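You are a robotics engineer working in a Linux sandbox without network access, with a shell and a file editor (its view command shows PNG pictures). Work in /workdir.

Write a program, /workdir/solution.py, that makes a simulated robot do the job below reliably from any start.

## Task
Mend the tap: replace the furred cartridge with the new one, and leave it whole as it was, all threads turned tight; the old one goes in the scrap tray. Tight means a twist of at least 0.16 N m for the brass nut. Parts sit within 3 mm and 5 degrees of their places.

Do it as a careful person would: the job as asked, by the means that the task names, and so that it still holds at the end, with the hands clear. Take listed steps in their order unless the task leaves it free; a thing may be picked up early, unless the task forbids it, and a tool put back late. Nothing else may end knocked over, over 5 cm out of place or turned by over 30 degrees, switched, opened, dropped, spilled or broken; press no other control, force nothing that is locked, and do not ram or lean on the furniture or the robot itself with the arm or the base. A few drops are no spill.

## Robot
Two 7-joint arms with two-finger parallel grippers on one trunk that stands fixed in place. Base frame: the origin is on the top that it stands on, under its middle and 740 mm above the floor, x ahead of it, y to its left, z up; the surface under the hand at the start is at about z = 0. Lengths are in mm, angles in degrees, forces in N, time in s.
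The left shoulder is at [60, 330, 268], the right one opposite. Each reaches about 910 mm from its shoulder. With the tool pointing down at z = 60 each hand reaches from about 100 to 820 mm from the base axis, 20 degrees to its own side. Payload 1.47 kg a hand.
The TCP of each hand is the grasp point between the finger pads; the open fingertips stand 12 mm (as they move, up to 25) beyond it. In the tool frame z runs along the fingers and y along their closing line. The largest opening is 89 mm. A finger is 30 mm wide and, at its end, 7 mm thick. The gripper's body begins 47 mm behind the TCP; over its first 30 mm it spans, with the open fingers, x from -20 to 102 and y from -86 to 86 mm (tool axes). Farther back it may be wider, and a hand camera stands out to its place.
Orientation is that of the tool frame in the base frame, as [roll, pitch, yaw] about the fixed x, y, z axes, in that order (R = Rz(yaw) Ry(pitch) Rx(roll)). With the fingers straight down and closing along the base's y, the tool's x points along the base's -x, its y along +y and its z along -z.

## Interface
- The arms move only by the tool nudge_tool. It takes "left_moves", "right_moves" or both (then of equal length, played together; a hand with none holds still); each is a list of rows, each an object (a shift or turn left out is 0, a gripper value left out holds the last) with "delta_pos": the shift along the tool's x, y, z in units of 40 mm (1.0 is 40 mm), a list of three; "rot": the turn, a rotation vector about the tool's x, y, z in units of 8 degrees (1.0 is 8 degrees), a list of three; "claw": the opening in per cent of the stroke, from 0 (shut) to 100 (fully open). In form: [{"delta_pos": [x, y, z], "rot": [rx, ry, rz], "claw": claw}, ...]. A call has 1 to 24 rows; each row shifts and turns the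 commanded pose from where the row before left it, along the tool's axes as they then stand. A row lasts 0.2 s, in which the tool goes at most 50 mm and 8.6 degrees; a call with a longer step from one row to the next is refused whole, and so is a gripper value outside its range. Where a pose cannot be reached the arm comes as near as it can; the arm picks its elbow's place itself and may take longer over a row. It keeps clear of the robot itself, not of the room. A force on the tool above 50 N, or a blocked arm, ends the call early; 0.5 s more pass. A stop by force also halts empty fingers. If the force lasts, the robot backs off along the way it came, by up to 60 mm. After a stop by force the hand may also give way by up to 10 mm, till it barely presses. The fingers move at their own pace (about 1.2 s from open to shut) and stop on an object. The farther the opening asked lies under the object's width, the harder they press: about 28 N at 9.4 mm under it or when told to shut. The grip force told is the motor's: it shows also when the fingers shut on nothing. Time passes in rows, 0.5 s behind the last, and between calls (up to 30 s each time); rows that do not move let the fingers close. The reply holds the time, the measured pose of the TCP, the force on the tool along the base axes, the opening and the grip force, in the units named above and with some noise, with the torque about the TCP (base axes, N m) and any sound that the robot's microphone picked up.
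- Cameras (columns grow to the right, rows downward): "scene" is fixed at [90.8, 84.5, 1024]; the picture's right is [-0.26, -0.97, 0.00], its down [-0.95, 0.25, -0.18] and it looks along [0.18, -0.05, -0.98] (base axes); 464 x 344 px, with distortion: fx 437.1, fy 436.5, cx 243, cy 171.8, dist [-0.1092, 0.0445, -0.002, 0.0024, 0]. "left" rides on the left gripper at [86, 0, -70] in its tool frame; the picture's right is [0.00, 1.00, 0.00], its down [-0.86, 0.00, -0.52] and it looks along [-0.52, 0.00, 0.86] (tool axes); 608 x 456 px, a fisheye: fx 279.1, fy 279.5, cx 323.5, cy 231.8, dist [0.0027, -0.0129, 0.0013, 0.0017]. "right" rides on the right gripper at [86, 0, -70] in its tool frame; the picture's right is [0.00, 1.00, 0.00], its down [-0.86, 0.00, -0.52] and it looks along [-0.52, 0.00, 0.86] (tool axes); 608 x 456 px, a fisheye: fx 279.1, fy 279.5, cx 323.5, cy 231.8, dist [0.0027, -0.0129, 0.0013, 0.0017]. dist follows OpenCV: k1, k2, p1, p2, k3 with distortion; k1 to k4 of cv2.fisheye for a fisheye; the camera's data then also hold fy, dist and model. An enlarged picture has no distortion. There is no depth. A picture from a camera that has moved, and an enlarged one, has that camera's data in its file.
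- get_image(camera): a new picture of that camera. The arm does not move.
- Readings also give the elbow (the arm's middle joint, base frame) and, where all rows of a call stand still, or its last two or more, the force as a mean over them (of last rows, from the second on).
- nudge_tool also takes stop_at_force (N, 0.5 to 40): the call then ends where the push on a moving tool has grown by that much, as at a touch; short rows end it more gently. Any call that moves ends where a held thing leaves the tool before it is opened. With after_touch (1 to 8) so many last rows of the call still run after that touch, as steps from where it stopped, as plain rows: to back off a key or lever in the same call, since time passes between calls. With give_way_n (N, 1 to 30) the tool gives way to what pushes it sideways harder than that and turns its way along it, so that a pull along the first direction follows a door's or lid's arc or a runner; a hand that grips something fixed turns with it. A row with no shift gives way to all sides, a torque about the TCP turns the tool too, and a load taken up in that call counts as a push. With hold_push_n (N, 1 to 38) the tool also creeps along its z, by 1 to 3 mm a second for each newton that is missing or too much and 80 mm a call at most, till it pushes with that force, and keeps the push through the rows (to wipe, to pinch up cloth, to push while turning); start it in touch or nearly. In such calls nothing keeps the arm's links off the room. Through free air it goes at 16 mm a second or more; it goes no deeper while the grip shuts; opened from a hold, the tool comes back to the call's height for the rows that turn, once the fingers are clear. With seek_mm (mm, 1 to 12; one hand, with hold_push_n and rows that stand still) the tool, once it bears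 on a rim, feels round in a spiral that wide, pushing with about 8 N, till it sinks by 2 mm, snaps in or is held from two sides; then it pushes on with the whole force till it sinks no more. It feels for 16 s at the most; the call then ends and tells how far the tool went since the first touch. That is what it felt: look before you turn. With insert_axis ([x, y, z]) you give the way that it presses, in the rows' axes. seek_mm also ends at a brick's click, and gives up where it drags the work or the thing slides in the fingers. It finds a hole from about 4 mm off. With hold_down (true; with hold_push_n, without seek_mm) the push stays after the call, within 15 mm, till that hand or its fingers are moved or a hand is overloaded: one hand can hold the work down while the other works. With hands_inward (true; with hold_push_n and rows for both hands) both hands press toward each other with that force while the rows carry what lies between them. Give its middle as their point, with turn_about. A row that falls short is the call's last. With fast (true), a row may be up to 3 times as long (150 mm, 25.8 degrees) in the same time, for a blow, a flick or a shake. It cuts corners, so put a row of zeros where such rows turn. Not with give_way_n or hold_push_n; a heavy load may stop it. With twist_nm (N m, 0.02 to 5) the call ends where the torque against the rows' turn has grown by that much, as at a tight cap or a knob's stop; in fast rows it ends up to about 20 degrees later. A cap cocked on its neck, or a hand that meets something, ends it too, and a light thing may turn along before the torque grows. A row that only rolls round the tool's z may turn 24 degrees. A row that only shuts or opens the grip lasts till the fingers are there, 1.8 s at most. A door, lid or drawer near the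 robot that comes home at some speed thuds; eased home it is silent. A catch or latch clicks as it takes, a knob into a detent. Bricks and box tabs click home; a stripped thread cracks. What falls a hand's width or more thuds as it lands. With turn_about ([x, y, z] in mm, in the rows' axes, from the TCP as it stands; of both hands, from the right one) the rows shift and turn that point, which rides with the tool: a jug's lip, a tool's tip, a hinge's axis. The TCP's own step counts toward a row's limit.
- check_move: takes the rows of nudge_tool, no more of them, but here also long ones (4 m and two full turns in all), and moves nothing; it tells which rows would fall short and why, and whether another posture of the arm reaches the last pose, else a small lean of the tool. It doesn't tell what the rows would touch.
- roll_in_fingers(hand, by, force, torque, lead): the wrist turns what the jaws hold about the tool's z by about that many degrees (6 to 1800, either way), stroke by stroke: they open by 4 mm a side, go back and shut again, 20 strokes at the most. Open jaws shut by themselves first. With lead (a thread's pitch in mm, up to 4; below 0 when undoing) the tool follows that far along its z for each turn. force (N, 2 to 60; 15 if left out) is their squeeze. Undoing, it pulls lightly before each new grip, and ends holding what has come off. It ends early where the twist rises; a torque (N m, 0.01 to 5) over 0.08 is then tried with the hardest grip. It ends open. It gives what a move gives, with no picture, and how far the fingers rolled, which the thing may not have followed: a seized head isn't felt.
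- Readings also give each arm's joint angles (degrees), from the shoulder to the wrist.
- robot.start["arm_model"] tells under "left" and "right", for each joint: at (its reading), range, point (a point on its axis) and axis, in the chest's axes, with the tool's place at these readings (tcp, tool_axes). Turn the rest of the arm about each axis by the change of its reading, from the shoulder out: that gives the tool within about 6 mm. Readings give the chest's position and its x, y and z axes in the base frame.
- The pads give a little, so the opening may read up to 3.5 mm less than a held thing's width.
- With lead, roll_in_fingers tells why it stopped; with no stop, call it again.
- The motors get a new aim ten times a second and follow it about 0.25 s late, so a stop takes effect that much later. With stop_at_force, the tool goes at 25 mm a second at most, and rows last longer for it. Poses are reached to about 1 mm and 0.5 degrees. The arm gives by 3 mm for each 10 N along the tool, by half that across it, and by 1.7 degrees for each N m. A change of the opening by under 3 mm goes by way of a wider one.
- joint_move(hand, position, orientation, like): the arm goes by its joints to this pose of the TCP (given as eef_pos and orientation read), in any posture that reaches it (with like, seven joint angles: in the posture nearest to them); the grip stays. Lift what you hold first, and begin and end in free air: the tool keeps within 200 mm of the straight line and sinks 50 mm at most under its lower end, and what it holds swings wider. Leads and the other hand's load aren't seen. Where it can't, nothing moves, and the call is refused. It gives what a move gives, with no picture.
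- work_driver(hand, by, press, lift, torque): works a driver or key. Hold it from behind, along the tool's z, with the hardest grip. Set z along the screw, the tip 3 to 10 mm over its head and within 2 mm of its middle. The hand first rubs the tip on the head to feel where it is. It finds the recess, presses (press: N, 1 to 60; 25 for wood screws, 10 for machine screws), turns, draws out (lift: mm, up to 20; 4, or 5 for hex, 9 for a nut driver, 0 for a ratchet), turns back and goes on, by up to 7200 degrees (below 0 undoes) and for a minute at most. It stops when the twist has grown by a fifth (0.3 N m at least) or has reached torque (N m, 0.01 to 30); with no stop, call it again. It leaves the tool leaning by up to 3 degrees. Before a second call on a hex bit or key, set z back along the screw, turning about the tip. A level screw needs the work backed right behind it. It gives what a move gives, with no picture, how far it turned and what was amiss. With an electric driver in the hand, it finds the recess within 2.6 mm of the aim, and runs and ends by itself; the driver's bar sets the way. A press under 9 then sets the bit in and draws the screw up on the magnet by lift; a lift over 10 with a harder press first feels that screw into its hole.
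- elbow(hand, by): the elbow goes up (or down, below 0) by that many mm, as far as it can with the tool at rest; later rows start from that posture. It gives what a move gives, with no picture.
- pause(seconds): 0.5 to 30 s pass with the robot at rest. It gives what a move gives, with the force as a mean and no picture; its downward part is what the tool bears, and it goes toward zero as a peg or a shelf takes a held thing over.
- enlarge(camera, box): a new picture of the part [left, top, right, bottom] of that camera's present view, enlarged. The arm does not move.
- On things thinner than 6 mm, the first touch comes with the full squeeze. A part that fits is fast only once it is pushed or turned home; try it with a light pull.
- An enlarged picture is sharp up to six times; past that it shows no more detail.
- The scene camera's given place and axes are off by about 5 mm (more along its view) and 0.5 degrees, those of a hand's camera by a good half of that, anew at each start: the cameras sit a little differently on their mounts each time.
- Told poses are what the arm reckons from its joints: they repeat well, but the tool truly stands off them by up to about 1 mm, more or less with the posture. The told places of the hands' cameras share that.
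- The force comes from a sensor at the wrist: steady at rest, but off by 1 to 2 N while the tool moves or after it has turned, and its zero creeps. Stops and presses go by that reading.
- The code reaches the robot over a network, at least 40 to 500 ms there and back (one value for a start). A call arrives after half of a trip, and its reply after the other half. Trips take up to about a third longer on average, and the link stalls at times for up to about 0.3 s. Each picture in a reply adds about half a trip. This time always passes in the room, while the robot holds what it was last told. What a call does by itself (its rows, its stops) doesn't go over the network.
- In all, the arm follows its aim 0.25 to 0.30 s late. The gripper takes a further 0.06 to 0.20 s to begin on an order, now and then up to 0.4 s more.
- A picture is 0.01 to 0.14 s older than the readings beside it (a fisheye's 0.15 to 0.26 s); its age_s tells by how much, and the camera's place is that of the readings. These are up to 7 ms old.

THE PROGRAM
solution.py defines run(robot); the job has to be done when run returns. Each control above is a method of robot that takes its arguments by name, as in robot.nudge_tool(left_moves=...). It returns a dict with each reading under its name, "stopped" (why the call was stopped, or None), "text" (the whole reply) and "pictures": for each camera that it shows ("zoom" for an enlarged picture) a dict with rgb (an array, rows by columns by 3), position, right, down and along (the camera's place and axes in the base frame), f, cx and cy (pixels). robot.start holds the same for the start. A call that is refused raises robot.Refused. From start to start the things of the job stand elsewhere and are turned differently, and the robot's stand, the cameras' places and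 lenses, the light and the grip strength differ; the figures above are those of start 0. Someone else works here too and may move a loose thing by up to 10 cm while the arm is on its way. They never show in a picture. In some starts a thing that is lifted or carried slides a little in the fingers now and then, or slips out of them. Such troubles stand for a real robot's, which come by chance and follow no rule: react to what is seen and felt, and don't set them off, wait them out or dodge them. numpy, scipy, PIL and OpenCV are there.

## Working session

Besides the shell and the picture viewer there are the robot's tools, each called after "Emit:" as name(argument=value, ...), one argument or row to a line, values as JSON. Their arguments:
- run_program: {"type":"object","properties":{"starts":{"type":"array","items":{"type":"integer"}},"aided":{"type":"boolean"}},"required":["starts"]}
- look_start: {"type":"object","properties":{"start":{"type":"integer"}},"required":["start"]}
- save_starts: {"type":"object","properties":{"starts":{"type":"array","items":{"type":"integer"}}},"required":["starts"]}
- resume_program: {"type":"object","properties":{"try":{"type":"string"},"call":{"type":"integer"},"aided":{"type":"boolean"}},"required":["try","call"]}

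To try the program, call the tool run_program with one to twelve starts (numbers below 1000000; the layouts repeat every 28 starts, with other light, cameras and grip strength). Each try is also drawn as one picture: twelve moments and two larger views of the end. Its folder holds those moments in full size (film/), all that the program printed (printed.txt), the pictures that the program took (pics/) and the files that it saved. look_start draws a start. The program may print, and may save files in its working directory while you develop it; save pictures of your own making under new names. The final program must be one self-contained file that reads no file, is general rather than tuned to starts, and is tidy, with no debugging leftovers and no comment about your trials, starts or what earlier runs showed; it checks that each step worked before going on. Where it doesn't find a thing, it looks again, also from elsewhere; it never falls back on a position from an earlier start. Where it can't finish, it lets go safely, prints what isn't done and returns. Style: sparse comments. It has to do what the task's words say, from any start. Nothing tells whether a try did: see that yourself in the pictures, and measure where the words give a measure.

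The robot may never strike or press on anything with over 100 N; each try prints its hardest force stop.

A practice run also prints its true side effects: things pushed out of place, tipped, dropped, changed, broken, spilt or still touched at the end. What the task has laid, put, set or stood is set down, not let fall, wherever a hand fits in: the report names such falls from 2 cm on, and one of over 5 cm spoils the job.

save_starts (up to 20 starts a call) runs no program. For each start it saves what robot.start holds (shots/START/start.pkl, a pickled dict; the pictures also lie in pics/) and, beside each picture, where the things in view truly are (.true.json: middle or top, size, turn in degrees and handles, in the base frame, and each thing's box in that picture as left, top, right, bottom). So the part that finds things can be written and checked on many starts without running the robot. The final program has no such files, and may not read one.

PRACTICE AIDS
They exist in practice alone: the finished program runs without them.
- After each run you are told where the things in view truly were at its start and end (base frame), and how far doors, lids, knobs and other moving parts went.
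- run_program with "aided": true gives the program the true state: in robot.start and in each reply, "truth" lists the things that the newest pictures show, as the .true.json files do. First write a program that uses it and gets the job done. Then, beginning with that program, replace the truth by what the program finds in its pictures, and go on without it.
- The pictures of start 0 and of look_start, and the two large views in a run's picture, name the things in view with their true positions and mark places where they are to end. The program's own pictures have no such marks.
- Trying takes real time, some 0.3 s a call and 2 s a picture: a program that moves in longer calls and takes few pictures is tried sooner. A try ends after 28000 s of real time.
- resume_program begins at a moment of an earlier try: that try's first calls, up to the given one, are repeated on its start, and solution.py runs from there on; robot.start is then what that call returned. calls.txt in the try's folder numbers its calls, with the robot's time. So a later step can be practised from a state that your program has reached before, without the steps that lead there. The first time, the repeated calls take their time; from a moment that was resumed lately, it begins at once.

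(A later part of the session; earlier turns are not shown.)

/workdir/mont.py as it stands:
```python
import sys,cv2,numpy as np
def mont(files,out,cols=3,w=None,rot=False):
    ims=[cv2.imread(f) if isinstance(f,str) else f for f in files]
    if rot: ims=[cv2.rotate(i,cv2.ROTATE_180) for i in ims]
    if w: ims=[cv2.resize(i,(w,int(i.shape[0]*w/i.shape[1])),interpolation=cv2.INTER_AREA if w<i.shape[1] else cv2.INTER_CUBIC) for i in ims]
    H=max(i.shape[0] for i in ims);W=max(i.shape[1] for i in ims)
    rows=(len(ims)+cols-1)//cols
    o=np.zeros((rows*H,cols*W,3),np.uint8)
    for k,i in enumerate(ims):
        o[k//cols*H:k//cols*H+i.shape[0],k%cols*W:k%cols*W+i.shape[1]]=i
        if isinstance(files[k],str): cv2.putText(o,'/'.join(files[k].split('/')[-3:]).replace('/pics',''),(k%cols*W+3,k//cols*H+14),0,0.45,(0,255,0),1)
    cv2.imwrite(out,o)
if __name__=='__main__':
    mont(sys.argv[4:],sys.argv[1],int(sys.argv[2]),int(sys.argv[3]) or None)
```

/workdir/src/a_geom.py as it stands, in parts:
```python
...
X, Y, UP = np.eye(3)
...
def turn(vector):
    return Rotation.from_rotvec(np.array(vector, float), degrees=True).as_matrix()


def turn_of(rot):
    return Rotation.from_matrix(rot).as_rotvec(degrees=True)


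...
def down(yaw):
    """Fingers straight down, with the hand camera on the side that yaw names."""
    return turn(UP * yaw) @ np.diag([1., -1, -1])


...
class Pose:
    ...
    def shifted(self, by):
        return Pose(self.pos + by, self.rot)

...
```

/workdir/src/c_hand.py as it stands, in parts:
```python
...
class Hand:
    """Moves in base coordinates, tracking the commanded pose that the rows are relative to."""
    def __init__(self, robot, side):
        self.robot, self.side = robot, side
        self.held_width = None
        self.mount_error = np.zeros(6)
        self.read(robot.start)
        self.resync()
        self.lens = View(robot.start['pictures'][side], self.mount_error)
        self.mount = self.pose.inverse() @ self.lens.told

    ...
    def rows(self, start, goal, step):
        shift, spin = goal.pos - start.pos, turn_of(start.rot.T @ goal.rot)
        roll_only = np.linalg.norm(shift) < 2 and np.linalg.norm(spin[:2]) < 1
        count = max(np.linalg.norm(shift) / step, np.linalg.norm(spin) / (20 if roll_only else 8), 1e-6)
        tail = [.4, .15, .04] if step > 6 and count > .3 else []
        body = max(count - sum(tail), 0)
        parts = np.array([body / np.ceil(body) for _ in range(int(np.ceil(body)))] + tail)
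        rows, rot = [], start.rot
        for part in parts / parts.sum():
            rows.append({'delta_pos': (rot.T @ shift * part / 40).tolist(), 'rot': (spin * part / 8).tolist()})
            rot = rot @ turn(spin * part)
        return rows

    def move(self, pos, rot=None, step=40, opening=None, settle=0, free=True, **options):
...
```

Emit:
run_program(
  starts=[28,29,30,31,32,34,35,37,38,39,40,41],
  aided=true,
)

```text
start 28: the program ran to its end; ended at 11 s after 7 calls; force stops 0; side effects: none; picture: runs/015_start28/film.png
truly, at the start (base frame, mm): mixer tap middle [321.0, 179.0, 72.0], turned -96.0 degrees; new cartridge middle [377.0, -71.0, 50.0], turned 25.0 degrees; chrome shroud middle [316.0, 131.0, 146.0], turned -96.0 degrees; tap lever middle [320.0, 165.0, 181.0], turned -96.0 degrees; lever cap middle [316.0, 131.0, 198.0], turned -96.0 degrees; scrap tray top [267.0, -156.0, 12.0], turned 79.0 degrees; scrap tray middle [267.0, -156.0, 22.0], turned 79.0 degrees; blue work board middle [343.0, 94.0, 4.0], turned -89.0 degrees; mixer tap leaflet middle [612.0, 118.0, 133.0], turned -91.0 degrees
truly, at the end (base frame, mm): mixer tap middle [321.0, 179.0, 72.0], turned -96.0 degrees; new cartridge middle [377.0, -71.0, 50.0], turned 25.0 degrees; chrome shroud middle [316.0, 131.0, 146.0], turned -96.0 degrees; tap lever middle [320.0, 165.0, 181.0], turned -96.0 degrees; lever cap middle [316.0, 131.0, 198.0], turned -96.0 degrees; scrap tray top [267.0, -156.0, 12.0], turned 79.0 degrees; scrap tray middle [267.0, -156.0, 22.0], turned 79.0 degrees
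[330.3  59.9 399.6] -129.3
[ 329.4 -220.2  400.2] -158.8

start 29: the program ran to its end; ended at 9 s after 7 calls; force stops 0; side effects: none; picture: runs/015_start29/film.png
truly, at the start (base frame, mm): mixer tap middle [276.0, 178.0, 72.0], turned -104.0 degrees; new cartridge middle [95.0, -58.0, 17.0], turned -88.0 degrees; chrome shroud middle [264.0, 132.0, 146.0], turned -104.0 degrees; tap lever middle [273.0, 165.0, 181.0], turned -104.0 degrees; lever cap middle [264.0, 132.0, 198.0], turned -104.0 degrees; scrap tray top [330.0, -94.0, 12.0], turned -87.0 degrees; scrap tray middle [330.0, -94.0, 22.0], turned -87.0 degrees; mixer tap leaflet middle [564.0, 156.0, 133.0], turned -91.0 degrees; blue work board middle [285.0, 124.0, 4.0], turned -87.0 degrees
truly, at the end (base frame, mm): mixer tap middle [276.0, 178.0, 72.0], turned -104.0 degrees; new cartridge middle [95.0, -58.0, 17.0], turned -88.0 degrees; chrome shroud middle [264.0, 132.0, 146.0], turned -104.0 degrees; tap lever middle [273.0, 165.0, 181.0], turned -104.0 degrees; lever cap middle [264.0, 132.0, 198.0], turned -104.0 degrees; scrap tray top [330.0, -94.0, 12.0], turned -87.0 degrees; scrap tray middle [330.0, -94.0, 22.0], turned -87.0 degrees
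[329.6  59.9 400.6] -129.0
[ 329.5 -219.5  399.8] -159.0

start 30: the program ran to its end; ended at 12 s after 7 calls; force stops 0; side effects: none; picture: runs/015_start30/film.png
truly, at the start (base frame, mm): mixer tap middle [318.0, 83.0, 72.0], turned -62.0 degrees; new cartridge middle [261.0, -197.0, 50.0], turned 48.0 degrees; chrome shroud middle [341.0, 41.0, 146.0], turned -62.0 degrees; tap lever middle [325.0, 71.0, 181.0], turned -62.0 degrees; lever cap middle [341.0, 41.0, 198.0], turned -62.0 degrees; scrap tray top [388.0, -137.0, 12.0], turned 74.0 degrees; scrap tray middle [388.0, -137.0, 22.0], turned 74.0 degrees; mixer tap leaflet middle [615.0, 30.0, 133.0], turned -90.0 degrees; blue work board middle [325.0, 30.0, 4.0], turned -82.0 degrees
truly, at the end (base frame, mm): mixer tap middle [318.0, 83.0, 72.0], turned -62.0 degrees; new cartridge middle [261.0, -197.0, 50.0], turned 48.0 degrees; chrome shroud middle [341.0, 41.0, 146.0], turned -62.0 degrees; tap lever middle [325.0, 71.0, 181.0], turned -62.0 degrees; lever cap middle [341.0, 41.0, 198.0], turned -62.0 degrees; scrap tray top [388.0, -137.0, 12.0], turned 74.0 degrees; scrap tray middle [388.0, -137.0, 22.0], turned 74.0 degrees
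[330.   59.4 400.3] -132.9
[ 329.6 -220.4  400.3] -150.8

start 31: the program ran to its end; ended at 9 s after 7 calls; force stops 0; side effects: none; picture: runs/015_start31/film.png
truly, at the start (base frame, mm): mixer tap middle [294.0, 254.0, 72.0], turned -71.0 degrees; new cartridge middle [197.0, -41.0, 50.0], turned 105.0 degrees; chrome shroud middle [309.0, 209.0, 146.0], turned -71.0 degrees; tap lever middle [298.0, 241.0, 181.0], turned -71.0 degrees; lever cap middle [309.0, 209.0, 198.0], turned -71.0 degrees; scrap tray top [329.0, 30.0, 12.0], turned -86.0 degrees; mixer tap leaflet middle [563.0, 272.0, 133.0], turned -90.0 degrees
truly, at the end (base frame, mm): mixer tap middle [294.0, 254.0, 72.0], turned -71.0 degrees; new cartridge middle [197.0, -41.0, 50.0], turned 105.0 degrees; chrome shroud middle [309.0, 209.0, 146.0], turned -71.0 degrees; tap lever middle [298.0, 241.0, 181.0], turned -71.0 degrees; lever cap middle [309.0, 209.0, 198.0], turned -71.0 degrees; scrap tray top [329.0, 30.0, 12.0], turned -86.0 degrees
[330.1  60.5 399.8] -134.3
[ 330.  -220.1  401. ] -146.4

start 32: the program ran to its end; ended at 10 s after 7 calls; force stops 0; side effects: none; picture: runs/015_start32/film.png
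truly, at the start (base frame, mm): mixer tap middle [337.0, 124.0, 72.0], turned -71.0 degrees; new cartridge middle [150.0, -64.0, 17.0], turned 93.0 degrees; chrome shroud middle [353.0, 79.0, 146.0], turned -71.0 degrees; tap lever middle [342.0, 111.0, 181.0], turned -71.0 degrees; lever cap middle [353.0, 79.0, 198.0], turned -71.0 degrees; scrap tray top [385.0, -133.0, 12.0], turned -86.0 degrees; scrap tray middle [385.0, -133.0, 22.0], turned -86.0 degrees; blue work board middle [334.0, 84.0, 4.0], turned -86.0 degrees; mixer tap leaflet middle [615.0, 80.0, 133.0], turned -90.0 degrees
truly, at the end (base frame, mm): mixer tap middle [337.0, 124.0, 72.0], turned -71.0 degrees; new cartridge middle [150.0, -64.0, 17.0], turned 93.0 degrees; chrome shroud middle [353.0, 79.0, 146.0], turned -71.0 degrees; tap lever middle [342.0, 111.0, 181.0], turned -71.0 degrees; lever cap middle [353.0, 79.0, 198.0], turned -71.0 degrees; scrap tray top [385.0, -133.0, 12.0], turned -86.0 degrees; scrap tray middle [385.0, -133.0, 22.0], turned -86.0 degrees
[329.6  60.  400. ] -129.2
[ 329.6 -220.2  400.3] -158.5

start 34: the program ran to its end; ended at 9 s after 7 calls; force stops 0; side effects: none; picture: runs/015_start34/film.png
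truly, at the start (base frame, mm): mixer tap middle [345.0, 150.0, 72.0], turned -88.0 degrees; new cartridge middle [394.0, -85.0, 50.0], turned 176.0 degrees; chrome shroud middle [347.0, 103.0, 146.0], turned -88.0 degrees; tap lever middle [345.0, 137.0, 181.0], turned -88.0 degrees; lever cap middle [347.0, 103.0, 198.0], turned -88.0 degrees; scrap tray top [297.0, -164.0, 12.0], turned 1.0 degrees; scrap tray middle [297.0, -164.0, 22.0], turned 1.0 degrees; blue work board middle [346.0, 50.0, 4.0], turned -91.0 degrees; mixer tap leaflet middle [613.0, 54.0, 133.0], turned -90.0 degrees
truly, at the end (base frame, mm): mixer tap middle [345.0, 150.0, 72.0], turned -88.0 degrees; new cartridge middle [394.0, -85.0, 50.0], turned 176.0 degrees; chrome shroud middle [347.0, 103.0, 146.0], turned -88.0 degrees; tap lever middle [345.0, 137.0, 181.0], turned -88.0 degrees; lever cap middle [347.0, 103.0, 198.0], turned -88.0 degrees; scrap tray top [297.0, -164.0, 12.0], turned 1.0 degrees; scrap tray middle [297.0, -164.0, 22.0], turned 1.0 degrees
[330.  60. 400.] -131.9
[ 329.8 -220.   399.6] -152.6

start 35: the program ran to its end; ended at 10 s after 7 calls; force stops 0; side effects: none; picture: runs/015_start35/film.png
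truly, at the start (base frame, mm): mixer tap middle [279.0, 140.0, 72.0], turned -62.0 degrees; new cartridge middle [182.0, -37.0, 50.0], turned -179.0 degrees; chrome shroud middle [301.0, 98.0, 146.0], turned -62.0 degrees; tap lever middle [286.0, 129.0, 181.0], turned -62.0 degrees; lever cap middle [301.0, 98.0, 198.0], turned -62.0 degrees; scrap tray top [337.0, -123.0, 12.0], turned -87.0 degrees; scrap tray middle [337.0, -123.0, 22.0], turned -87.0 degrees; mixer tap leaflet middle [565.0, 80.0, 133.0], turned -90.0 degrees; blue work board middle [292.0, 95.0, 4.0], turned -87.0 degrees
truly, at the end (base frame, mm): mixer tap middle [279.0, 140.0, 72.0], turned -62.0 degrees; new cartridge middle [182.0, -37.0, 50.0], turned -179.0 degrees; chrome shroud middle [301.0, 98.0, 146.0], turned -62.0 degrees; tap lever middle [286.0, 129.0, 181.0], turned -62.0 degrees; lever cap middle [301.0, 98.0, 198.0], turned -62.0 degrees; scrap tray top [337.0, -123.0, 12.0], turned -87.0 degrees; scrap tray middle [337.0, -123.0, 22.0], turned -87.0 degrees
[330.2  60.2 400. ] -128.4
[ 330.  -220.7  400.4] -159.6

start 37: the program ran to its end; ended at 8 s after 7 calls; force stops 0; side effects: none; picture: runs/015_start37/film.png
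truly, at the start (base frame, mm): mixer tap middle [314.0, 140.0, 72.0], turned -94.0 degrees; new cartridge middle [126.0, -88.0, 42.0], turned 49.0 degrees; chrome shroud middle [310.0, 93.0, 146.0], turned -94.0 degrees; tap lever middle [313.0, 127.0, 181.0], turned -94.0 degrees; lever cap middle [310.0, 93.0, 198.0], turned -94.0 degrees; scrap tray top [348.0, -113.0, 12.0], turned -88.0 degrees; mixer tap leaflet middle [565.0, 80.0, 133.0], turned -90.0 degrees; blue work board middle [304.0, 105.0, 4.0], turned -88.0 degrees; scrap tray middle [348.0, -113.0, 22.0], turned -88.0 degrees
truly, at the end (base frame, mm): mixer tap middle [314.0, 140.0, 72.0], turned -94.0 degrees; new cartridge middle [126.0, -88.0, 42.0], turned 49.0 degrees; chrome shroud middle [310.0, 93.0, 146.0], turned -94.0 degrees; tap lever middle [313.0, 127.0, 181.0], turned -94.0 degrees; lever cap middle [310.0, 93.0, 198.0], turned -94.0 degrees; scrap tray top [348.0, -113.0, 12.0], turned -88.0 degrees; scrap tray middle [348.0, -113.0, 22.0], turned -88.0 degrees
[329.6  60.3 399.9] -129.3
[ 329.8 -219.7  400.2] -158.3

start 38: the program ran to its end; ended at 9 s after 7 calls; force stops 0; side effects: none; picture: runs/015_start38/film.png
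truly, at the start (base frame, mm): mixer tap middle [383.0, 189.0, 72.0], turned -94.0 degrees; new cartridge middle [276.0, -41.0, 50.0], turned 30.0 degrees; chrome shroud middle [380.0, 142.0, 146.0], turned -94.0 degrees; tap lever middle [382.0, 176.0, 181.0], turned -94.0 degrees; lever cap middle [380.0, 142.0, 198.0], turned -94.0 degrees; scrap tray top [380.0, -40.0, 12.0], turned -90.0 degrees; scrap tray middle [380.0, -40.0, 22.0], turned -90.0 degrees; blue work board middle [345.0, 180.0, 4.0], turned -90.0 degrees; mixer tap leaflet middle [615.0, 180.0, 133.0], turned -90.0 degrees
truly, at the end (base frame, mm): mixer tap middle [383.0, 189.0, 72.0], turned -94.0 degrees; new cartridge middle [276.0, -41.0, 50.0], turned 30.0 degrees; chrome shroud middle [380.0, 142.0, 146.0], turned -94.0 degrees; tap lever middle [382.0, 176.0, 181.0], turned -94.0 degrees; lever cap middle [380.0, 142.0, 198.0], turned -94.0 degrees; scrap tray top [380.0, -40.0, 12.0], turned -90.0 degrees; scrap tray middle [380.0, -40.0, 22.0], turned -90.0 degrees
[330.1  59.9 399.8] -128.5
[ 330.  -220.5  400.4] -159.7

start 39: the program ran to its end; ended at 11 s after 7 calls; force stops 0; side effects: none; picture: runs/015_start39/film.png
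truly, at the start (base frame, mm): mixer tap middle [258.0, 91.0, 72.0], turned -76.0 degrees; new cartridge middle [205.0, -220.0, 50.0], turned -48.0 degrees; chrome shroud middle [269.0, 45.0, 146.0], turned -76.0 degrees; tap lever middle [261.0, 78.0, 181.0], turned -76.0 degrees; lever cap middle [269.0, 45.0, 198.0], turned -76.0 degrees; scrap tray top [351.0, -188.0, 12.0], turned -84.0 degrees; scrap tray middle [351.0, -188.0, 22.0], turned -84.0 degrees; mixer tap leaflet middle [565.0, 30.0, 133.0], turned -90.0 degrees; blue work board middle [295.0, 28.0, 4.0], turned -84.0 degrees
truly, at the end (base frame, mm): mixer tap middle [258.0, 91.0, 72.0], turned -76.0 degrees; new cartridge middle [205.0, -220.0, 50.0], turned -48.0 degrees; chrome shroud middle [269.0, 45.0, 146.0], turned -76.0 degrees; tap lever middle [261.0, 78.0, 181.0], turned -76.0 degrees; lever cap middle [269.0, 45.0, 198.0], turned -76.0 degrees; scrap tray top [351.0, -188.0, 12.0], turned -84.0 degrees; scrap tray middle [351.0, -188.0, 22.0], turned -84.0 degrees
[329.6  59.7 399.9] -132.4
[ 329.6 -220.1  399.8] -152.3

start 40: the program ran to its end; ended at 8 s after 7 calls; force stops 0; side effects: none; picture: runs/015_start40/film.png
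truly, at the start (base frame, mm): mixer tap middle [369.0, 139.0, 72.0], turned -93.0 degrees; new cartridge middle [212.0, -55.0, 50.0], turned -37.0 degrees; chrome shroud middle [367.0, 92.0, 146.0], turned -93.0 degrees; tap lever middle [369.0, 126.0, 181.0], turned -93.0 degrees; lever cap middle [367.0, 92.0, 198.0], turned -93.0 degrees; scrap tray top [405.0, -78.0, 12.0], turned 43.0 degrees; scrap tray middle [405.0, -78.0, 22.0], turned 43.0 degrees; blue work board middle [338.0, 35.0, 4.0], turned -93.0 degrees; mixer tap leaflet middle [615.0, 30.0, 133.0], turned -90.0 degrees
truly, at the end (base frame, mm): mixer tap middle [369.0, 139.0, 72.0], turned -93.0 degrees; new cartridge middle [212.0, -55.0, 50.0], turned -37.0 degrees; chrome shroud middle [367.0, 92.0, 146.0], turned -93.0 degrees; tap lever middle [369.0, 126.0, 181.0], turned -93.0 degrees; lever cap middle [367.0, 92.0, 198.0], turned -93.0 degrees; scrap tray top [405.0, -78.0, 12.0], turned 43.0 degrees; scrap tray middle [405.0, -78.0, 22.0], turned 43.0 degrees
[330.2  59.8 399.7] -131.8
[ 329.5 -219.8  400. ] -152.8

start 41: the program ran to its end; ended at 10 s after 7 calls; force stops 0; side effects: none; picture: runs/015_start41/film.png
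truly, at the start (base frame, mm): mixer tap middle [298.0, 117.0, 72.0], turned -87.0 degrees; new cartridge middle [354.0, -79.0, 50.0], turned 59.0 degrees; chrome shroud middle [301.0, 69.0, 146.0], turned -87.0 degrees; tap lever middle [299.0, 104.0, 181.0], turned -87.0 degrees; lever cap middle [301.0, 69.0, 198.0], turned -87.0 degrees; scrap tray top [237.0, -117.0, 12.0], turned 100.0 degrees; mixer tap leaflet middle [562.0, 67.0, 133.0], turned -91.0 degrees; scrap tray middle [237.0, -117.0, 22.0], turned 100.0 degrees; blue work board middle [286.0, 35.0, 4.0], turned -84.0 degrees
truly, at the end (base frame, mm): mixer tap middle [298.0, 117.0, 72.0], turned -87.0 degrees; new cartridge middle [354.0, -79.0, 50.0], turned 59.0 degrees; chrome shroud middle [301.0, 69.0, 146.0], turned -87.0 degrees; tap lever middle [299.0, 104.0, 181.0], turned -87.0 degrees; lever cap middle [301.0, 69.0, 198.0], turned -87.0 degrees; scrap tray top [237.0, -117.0, 12.0], turned 100.0 degrees; scrap tray middle [237.0, -117.0, 22.0], turned 100.0 degrees
[329.9  59.9 400. ] -127.7
[ 329.9 -220.4  400.6] -161.0
```

```bash
cd /workdir; ls runs/015_start28/pics; python3 mont.py v/a.png 4 480 runs/015_*/pics/003_right.png;  python3 mont.py v/b.png 4 480 runs/015_*/pics/006_right.png
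```

```text
000_left.json
000_left.png
000_right.json
000_right.png
000_scene.json
000_scene.png
004_right.json
004_right.png
005_zoom.json
005_zoom.png
007_right.json
007_right.png
008_zoom.json
008_zoom.png[ WARN:0@0.011] global loadsave.cpp:275 findDecoder imread_('runs/015_*/pics/006_right.png'): can't open/read file: check file path/integrity
Traceback (most recent call last):
  File "/workdir/mont.py", line 14, in <module>
    mont(sys.argv[4:],sys.argv[1],int(sys.argv[2]),int(sys.argv[3]) or None)
    ~~~~^^^^^^^^^^^^^^^^^^^^^^^^^^^^^^^^^^^^^^^^^^^^^^^^^^^^^^^^^^^^^^^^^^^^
  File "/workdir/mont.py", line 5, in mont
    if w: ims=[cv2.resize(i,(w,int(i.shape[0]*w/i.shape[1])),interpolation=cv2.INTER_AREA if w<i.shape[1] else cv2.INTER_CUBIC) for i in ims]
                                   ^^^^^^^
AttributeError: 'NoneType' object has no attribute 'shape'
```

View /workdir/v/a.png

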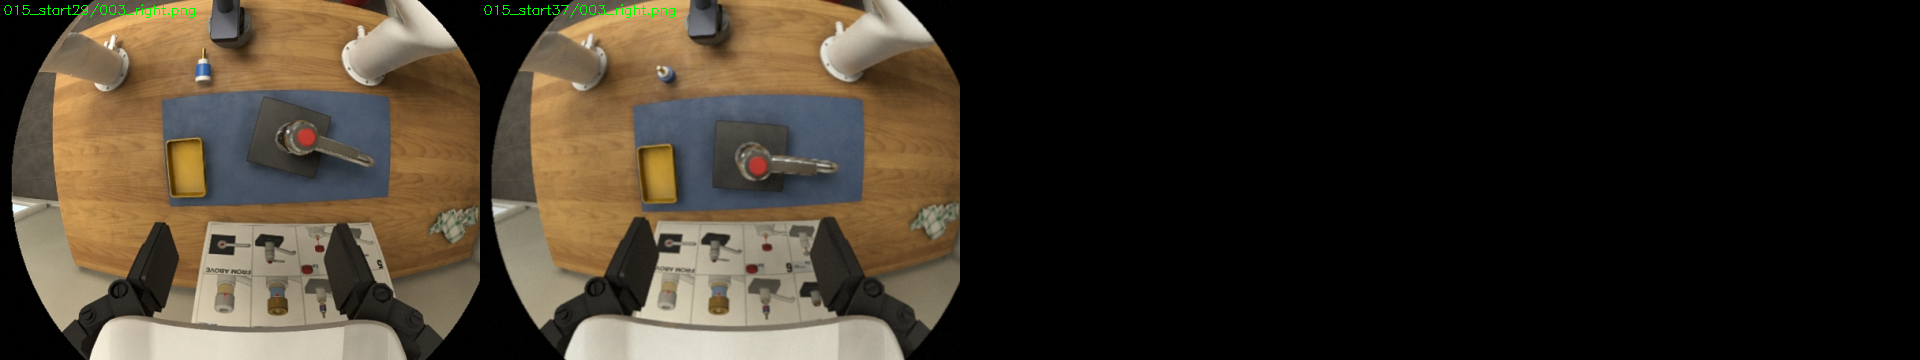

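View /workdir/v/b.png

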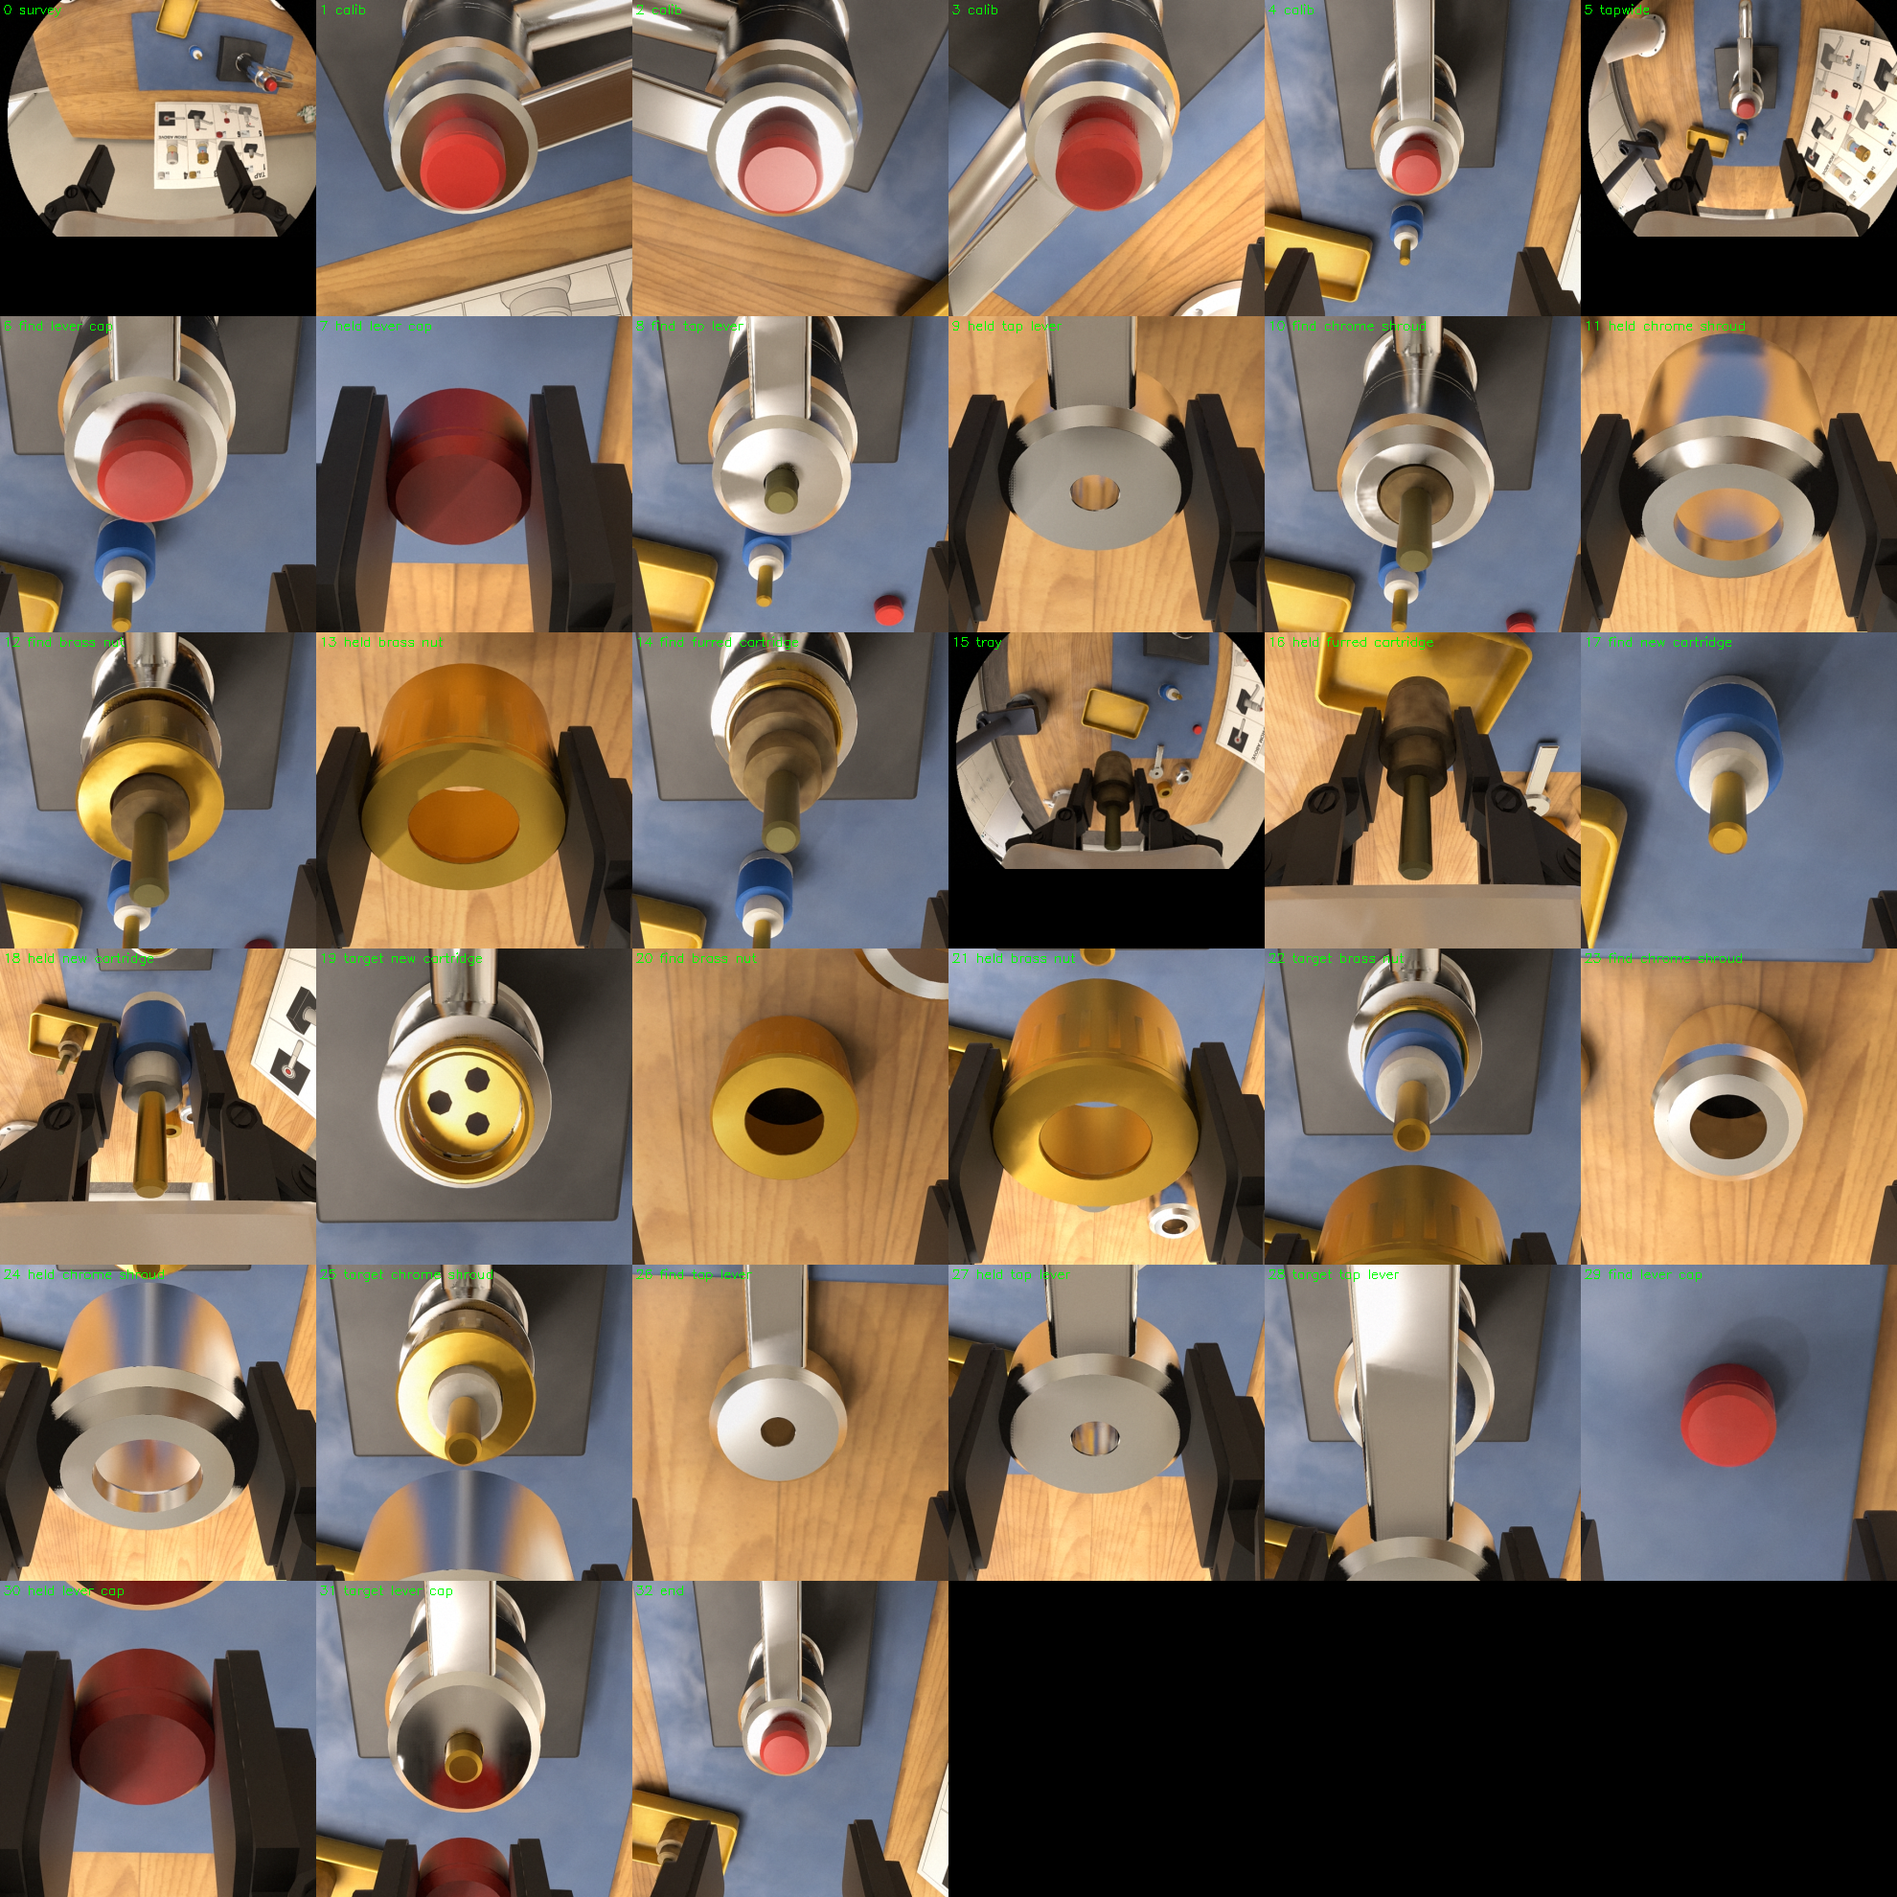

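```bash
cd /workdir; cat runs/015_start28/calls.txt | cut -c1-150; python3 - <<'E'
import glob
from mont import mont
a=[];b=[]
for d in sorted(glob.glob('runs/015_*')):
    f=sorted(glob.glob(d+'/pics/*_right.png'))[1:];a.append(f[0]);b.append(f[1])
mont(a+b,'v/a.png',6,330)
E
```

```text
1 3.1 s nudge_tool
2 5.7 s nudge_tool
3 6.1 s get_image
4 6.7 s enlarge
5 10.1 s nudge_tool
6 10.5 s get_image
7 11.0 s enlarge
```

View /workdir/v/a.png

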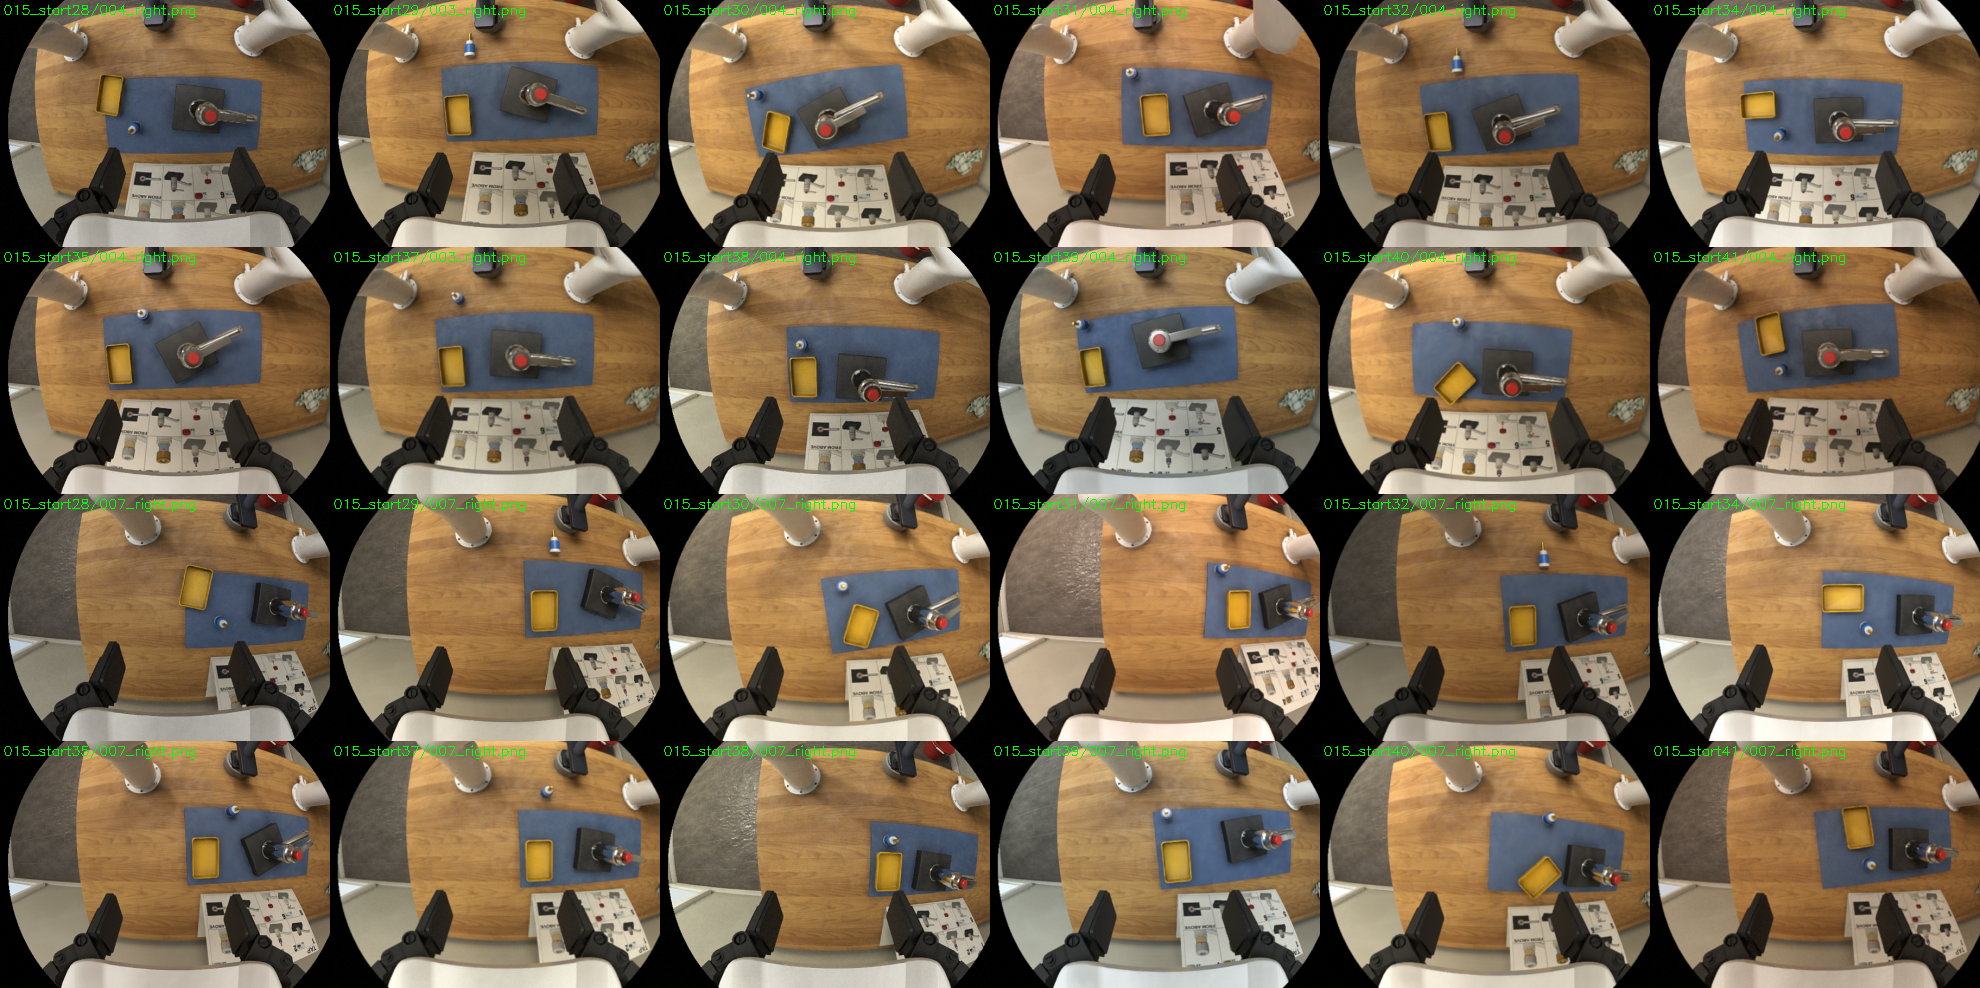

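```bash
cd /workdir; cat > src/x_reach.py <<'E'
np.set_printoptions(precision=1,suppress=True,linewidth=160)
def run(robot):
    L,H=Hand(robot,'left'),Hand(robot,'right')
    L.move([260,560,400],down(180))
    H.move([330,-220,300],down(60))
    def check(ps):
        rows=[];s=H.aim
        for g in ps:
            rows.append({'delta_pos':(s.rot.T@(g.pos-s.pos)/40).tolist(),'rot':(turn_of(s.rot.T@g.rot)/8).tolist()});s=g
        return robot.check_move(right_moves=rows)
    for x,y in ((300,-150),(300,-300),(400,-200),(420,-350),(200,-80)):
        for yaw in (0,45,90,135,-45,-90):
            a=Pose(np.array([x,y,150.]),down(yaw)@turn([0,-20,0]));b=a.shifted(-UP*125)
            c=Pose(a.pos,down(yaw)@turn([0,70,0]));d=c.shifted(-UP*115)
            r=check((a,b,a,c,d));print(x,y,yaw,r['text'][:330].replace('\n',' | '))
    print({k:v for k,v in r.items() if k not in('pictures','truth')})
    for x,y,yaw in ((110,-58,0),(110,-58,180),(205,-220,0),(205,-220,90),(205,-220,180),(205,-220,-90),(126,-88,90),(126,-88,0),(126,-88,-90),(60,-58,0),(160,-260,60)):
        a=Pose(np.array([x,y,250.]),down(yaw));r=check((a,a.shifted(-UP*222)));print(x,y,yaw,r['text'][:330].replace('\n',' | '))
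E
cat src/a_geom.py src/b_vision.py src/c_hand.py src/x_reach.py > solution.py; grep -n "SEAT lever cap" -B2 -A4 runs/014_start[58]/printed.txt | cut -c1-330
```

```text
runs/014_start5/printed.txt-232- 483.0 r move   [384.5 200.4 233.7] e [-0.2 -0.1 -0.1] [-179.9, 0.0, 95.0] F [ 0.  -0.5 -0.1] M [0.08 0.   0.  ] w 24.1 J [39, 33, 27, 73, -14, 76, -28] 
runs/014_start5/printed.txt-233- 487.6 r move   [384.6 200.7 220. ] e [-0.1  0.2  6.2] [-179.9, 0.0, 95.0] F [-0.5  0.   0.8] M [-0.04 -0.04 -0.01] w 24.1 J [39, 33, 27, 75, -15, 74, -28] stopped in row 18 (right hand): the force on the tool changed by as much as was asked; the commanded pose now lies on the row's line, as far a
runs/014_start5/printed.txt:234:SEAT lever cap 1.1999999999999886
runs/014_start5/printed.txt-235- 491.8 r move   [384.2 200.6 218.7] e [-0.4 -0.1  6.7] [180.0, -0.2, 95.0] F [-3.1 -3.5 10. ] M [-0.12  0.07 -0.01] w 24.1 J [39, 33, 27, 76, -15, 74, -28] heard: snap
runs/014_start5/printed.txt-236- 493.8 r grip   [384.2 200.6 218.7] e [-0.4 -0.1  6.7] [180.0, -0.2, 95.0] F [ 0.   0.  -0.2] M [ 0.    0.01 -0.01] w 40.0 J [39, 33, 27, 76, -15, 74, -28] 
runs/014_start5/printed.txt-237- 495.5 r move   [384.8 200.1 262.7] e [ 0.6 -0.5 -7.3] [180.0, -0.2, 95.0] F [ 0.2  0.3 -0.5] M [-0.05  0.02 -0.01] w 40.0 J [40, 33, 27, 69, -14, 80, -28] 
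runs/014_start5/printed.txt-238- 497.2 r move   [384.  200.2 296.6] e [ 0.   0.2 -3.4] [179.9, 0.3, 95.0] F [-0.1  0.2 -0.5] M [-0.03 -0.02 -0.01] w 40.0 J [42, 34, 27, 61, -15, 87, -29] 
--
runs/014_start8/printed.txt-233- 391.1 r move   [336.2 195.  233.2] e [-0.4 -0.2 -0.6] [-180.0, 0.0, 92.1] F [-0.1  0.  -0.4] M [ 0.   -0.01  0.  ] w 24.0 J [47, 25, 19, 84, -8, 72, -24] 
runs/014_start8/printed.txt-234- 394.8 r move   [336.4 195.5 219.6] e [-0.2  0.3  5.8] [-180.0, 0.0, 92.1] F [0.2 0.  0.7] M [0.03 0.01 0.  ] w 24.0 J [47, 25, 19, 85, -8, 70, -24] stopped in row 16 (right hand): the force on the tool changed by as much as was asked; the commanded pose now lies on the row's line, as far along as
runs/014_start8/printed.txt:235:SEAT lever cap 0.799999999999983
runs/014_start8/printed.txt-236- 398.6 r move   [336.7 195.5 218.4] e [0.3 0.  6.8] [179.8, -0.2, 92.1] F [-0.8 -3.7 10.3] M [-0.06  0.03  0.  ] w 24.0 J [46, 25, 19, 86, -8, 69, -24] heard: snap
runs/014_start8/printed.txt-237- 400.2 r grip   [336.7 195.4 218.3] e [ 0.3 -0.1  6.7] [179.9, -0.2, 92.1] F [-0.1 -0.1 -0.1] M [ 0.01 -0.02  0.  ] w 40.0 J [46, 25, 19, 86, -8, 69, -24] 
runs/014_start8/printed.txt-238- 401.6 r move   [335.9 195.2 263.6] e [-0.8 -0.2 -6.4] [-179.7, 0.2, 92.1] F [0.  0.1 0. ] M [-0.01  0.01 -0.01] w 40.0 J [47, 25, 19, 79, -8, 77, -24] 
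runs/014_start8/printed.txt-239- 402.9 r move   [336.9 195.5 296.3] e [-0.1 -0.5 -3.7] [179.9, 0.4, 92.0] F [ 0.2 -0.5 -0.1] M [ 0.08  0.04 -0.01] w 40.0 J [48, 25, 19, 73, -8, 83, -24] 
```

Emit:
run_program(
  starts=[1],
  aided=true,
)

```text
start 1: the program ran to its end; ended at 12 s after 43 calls; force stops 0; side effects: none; picture: runs/016_start1/film.png
truly, at the start (base frame, mm): mixer tap middle [276.0, 178.0, 72.0], turned -104.0 degrees; new cartridge middle [95.0, -58.0, 17.0], turned -88.0 degrees; chrome shroud middle [264.0, 132.0, 146.0], turned -104.0 degrees; tap lever middle [273.0, 165.0, 181.0], turned -104.0 degrees; lever cap middle [264.0, 132.0, 198.0], turned -104.0 degrees; scrap tray top [331.0, -94.0, 12.0], turned -87.0 degrees; mixer tap leaflet middle [564.0, 157.0, 133.0], turned -91.0 degrees; scrap tray middle [331.0, -94.0, 22.0], turned -87.0 degrees; blue work board middle [285.0, 125.0, 4.0], turned -87.0 degrees
truly, at the end (base frame, mm): mixer tap middle [276.0, 178.0, 72.0], turned -104.0 degrees; new cartridge middle [95.0, -58.0, 17.0], turned -88.0 degrees; chrome shroud middle [264.0, 132.0, 146.0], turned -104.0 degrees; tap lever middle [273.0, 165.0, 181.0], turned -104.0 degrees; lever cap middle [264.0, 132.0, 198.0], turned -104.0 degrees; scrap tray top [331.0, -94.0, 12.0], turned -87.0 degrees; scrap tray middle [331.0, -94.0, 22.0], turned -87.0 degrees
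 base axes)
300 -300 45 right hand would fall short: row 4, 5 (row 4: joint 2, 4 at its end (1 is at the shoulder); short by 2.0 mm and 35.0 degrees; another posture of the arm reaches the last pose)
300 -300 90 every row is in reach
300 -300 135 every row is in reach
300 -300 -45 every row is in reach
300 -300 -90 every row is in reach
400 -200 0 every row is in reach
400 -200 45 every row is in reach
400 -200 90 every row is in reach
400 -200 135 every row is in reach
400 -200 -45 every row is in reach
400 -200 -90 every row is in reach
420 -350 0 right hand would fall short: row 5 (row 5: the arm would meet the robot's body; short by 96.0 mm and 0.0 degrees; another posture of the arm reaches the last pose)
420 -350 45 every row is in reach
420 -350 90 every row is in reach
420 -350 135 every row is in reach
420 -350 -45 every row is in reach
420 -350 -90 every row is in reach
200 -80 0 every row is in reach
200 -80 45 right hand would fall short: row 4, 5 (row 4: joint 4 at its end (1 is at the shoulder); short by 1.0 mm and 35.0 degrees; no clear posture reaches the last pose from here; it does with the tool turned by [-4.0, -4.0, -14.0] degrees about the base axes)
200 -80 90 right hand would fall short: row 4, 5 (row 4: the arm would meet the robot's body; short by 0.0 mm and 29.0 degrees; no clear posture reaches the last pose from here; it does with the tool turned by [0.0, 5.0, 14.0] degrees about the base axes)
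200 -80 135 every row is in reach
200 -80 -45 every row is in reach
200 -80 -90 every row is in reach
{'stopped': None, 'text': 'every row is in reach', 'every row is in reach': ''}
110 -58 0 every row is in reach
110 -58 180 every row is in reach
205 -220 0 every row is in reach
205 -220 90 every row is in reach
205 -220 180 every row is in reach
205 -220 -90 right hand would fall short: row 2 (row 2: the arm would meet the robot's body; short by 21.0 mm and 0.0 degrees; another posture of the arm reaches the last pose)
126 -88 90 every row is in reach
126 -88 0 every row is in reach
126 -88 -90 every row is in reach
60 -58 0 right hand would fall short: row 2 (row 2: the arm would meet the robot's body; short by 49.0 mm and 0.0 degrees; no clear posture reaches the last pose from here)
160 -260 60 right hand would fall short: row 2 (row 2: the arm would meet the robot's body; short by 112.0 mm and 0.0 degrees; no clear posture reaches the last pose from here; it does with the tool turned by [8.0, 13.0, 0.0] degrees about the base axes)
```

```bash
cd /workdir; cat runs/016_start1/printed.txt | cut -c1-300
```

```text
300 -150 0 right hand would fall short: row 5 (row 5: joint 7 at its end (1 is at the shoulder); short by 28.0 mm and 0.0 degrees; another posture of the arm reaches the last pose)
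300 -150 45 right hand would fall short: row 4, 5 (row 4: joint 4 at its end (1 is at the shoulder); short by 1.0 mm and 33.0 degrees; no clear posture reaches the last pose from here; it does with the tool turned by [4.0, 4.0, 14.0] degrees about the base axes)
300 -150 90 every row is in reach
300 -150 135 every row is in reach
300 -150 -45 every row is in reach
300 -150 -90 every row is in reach
300 -300 0 right hand would fall short: row 4, 5 (row 4: joint 4 at its end (1 is at the shoulder); short by 0.0 mm and 45.0 degrees; no clear posture reaches the last pose from here; it does with the tool turned by [-7.0, -21.0, -20.0] degrees about the base axes)
300 -300 45 right hand would fall short: row 4, 5 (row 4: joint 2, 4 at its end (1 is at the shoulder); short by 2.0 mm and 35.0 degrees; another posture of the arm reaches the last pose)
300 -300 90 every row is in reach
300 -300 135 every row is in reach
300 -300 -45 every row is in reach
300 -300 -90 every row is in reach
400 -200 0 every row is in reach
400 -200 45 every row is in reach
400 -200 90 every row is in reach
400 -200 135 every row is in reach
400 -200 -45 every row is in reach
400 -200 -90 every row is in reach
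420 -350 0 right hand would fall short: row 5 (row 5: the arm would meet the robot's body; short by 96.0 mm and 0.0 degrees; another posture of the arm reaches the last pose)
420 -350 45 every row is in reach
420 -350 90 every row is in reach
420 -350 135 every row is in reach
420 -350 -45 every row is in reach
420 -350 -90 every row is in reach
200 -80 0 every row is in reach
200 -80 45 right hand would fall short: row 4, 5 (row 4: joint 4 at its end (1 is at the shoulder); short by 1.0 mm and 35.0 degrees; no clear posture reaches the last pose from here; it does with the tool turned by [-4.0, -4.0, -14.0] degrees about the base axes)
200 -80 90 right hand would fall short: row 4, 5 (row 4: the arm would meet the robot's body; short by 0.0 mm and 29.0 degrees; no clear posture reaches the last pose from here; it does with the tool turned by [0.0, 5.0, 14.0] degrees about the base axes)
200 -80 135 every row is in reach
200 -80 -45 every row is in reach
200 -80 -90 every row is in reach
{'stopped': None, 'text': 'every row is in reach', 'every row is in reach': ''}
110 -58 0 every row is in reach
110 -58 180 every row is in reach
205 -220 0 every row is in reach
205 -220 90 every row is in reach
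205 -220 180 every row is in reach
205 -220 -90 right hand would fall short: row 2 (row 2: the arm would meet the robot's body; short by 21.0 mm and 0.0 degrees; another posture of the arm reaches the last pose)
126 -88 90 every row is in reach
126 -88 0 every row is in reach
126 -88 -90 every row is in reach
60 -58 0 right hand would fall short: row 2 (row 2: the arm would meet the robot's body; short by 49.0 mm and 0.0 degrees; no clear posture reaches the last pose from here)
160 -260 60 right hand would fall short: row 2 (row 2: the arm would meet the robot's body; short by 112.0 mm and 0.0 degrees; no clear posture reaches the last pose from here; it does with the tool turned by [8.0, 13.0, 0.0] degrees about the base axes)
```

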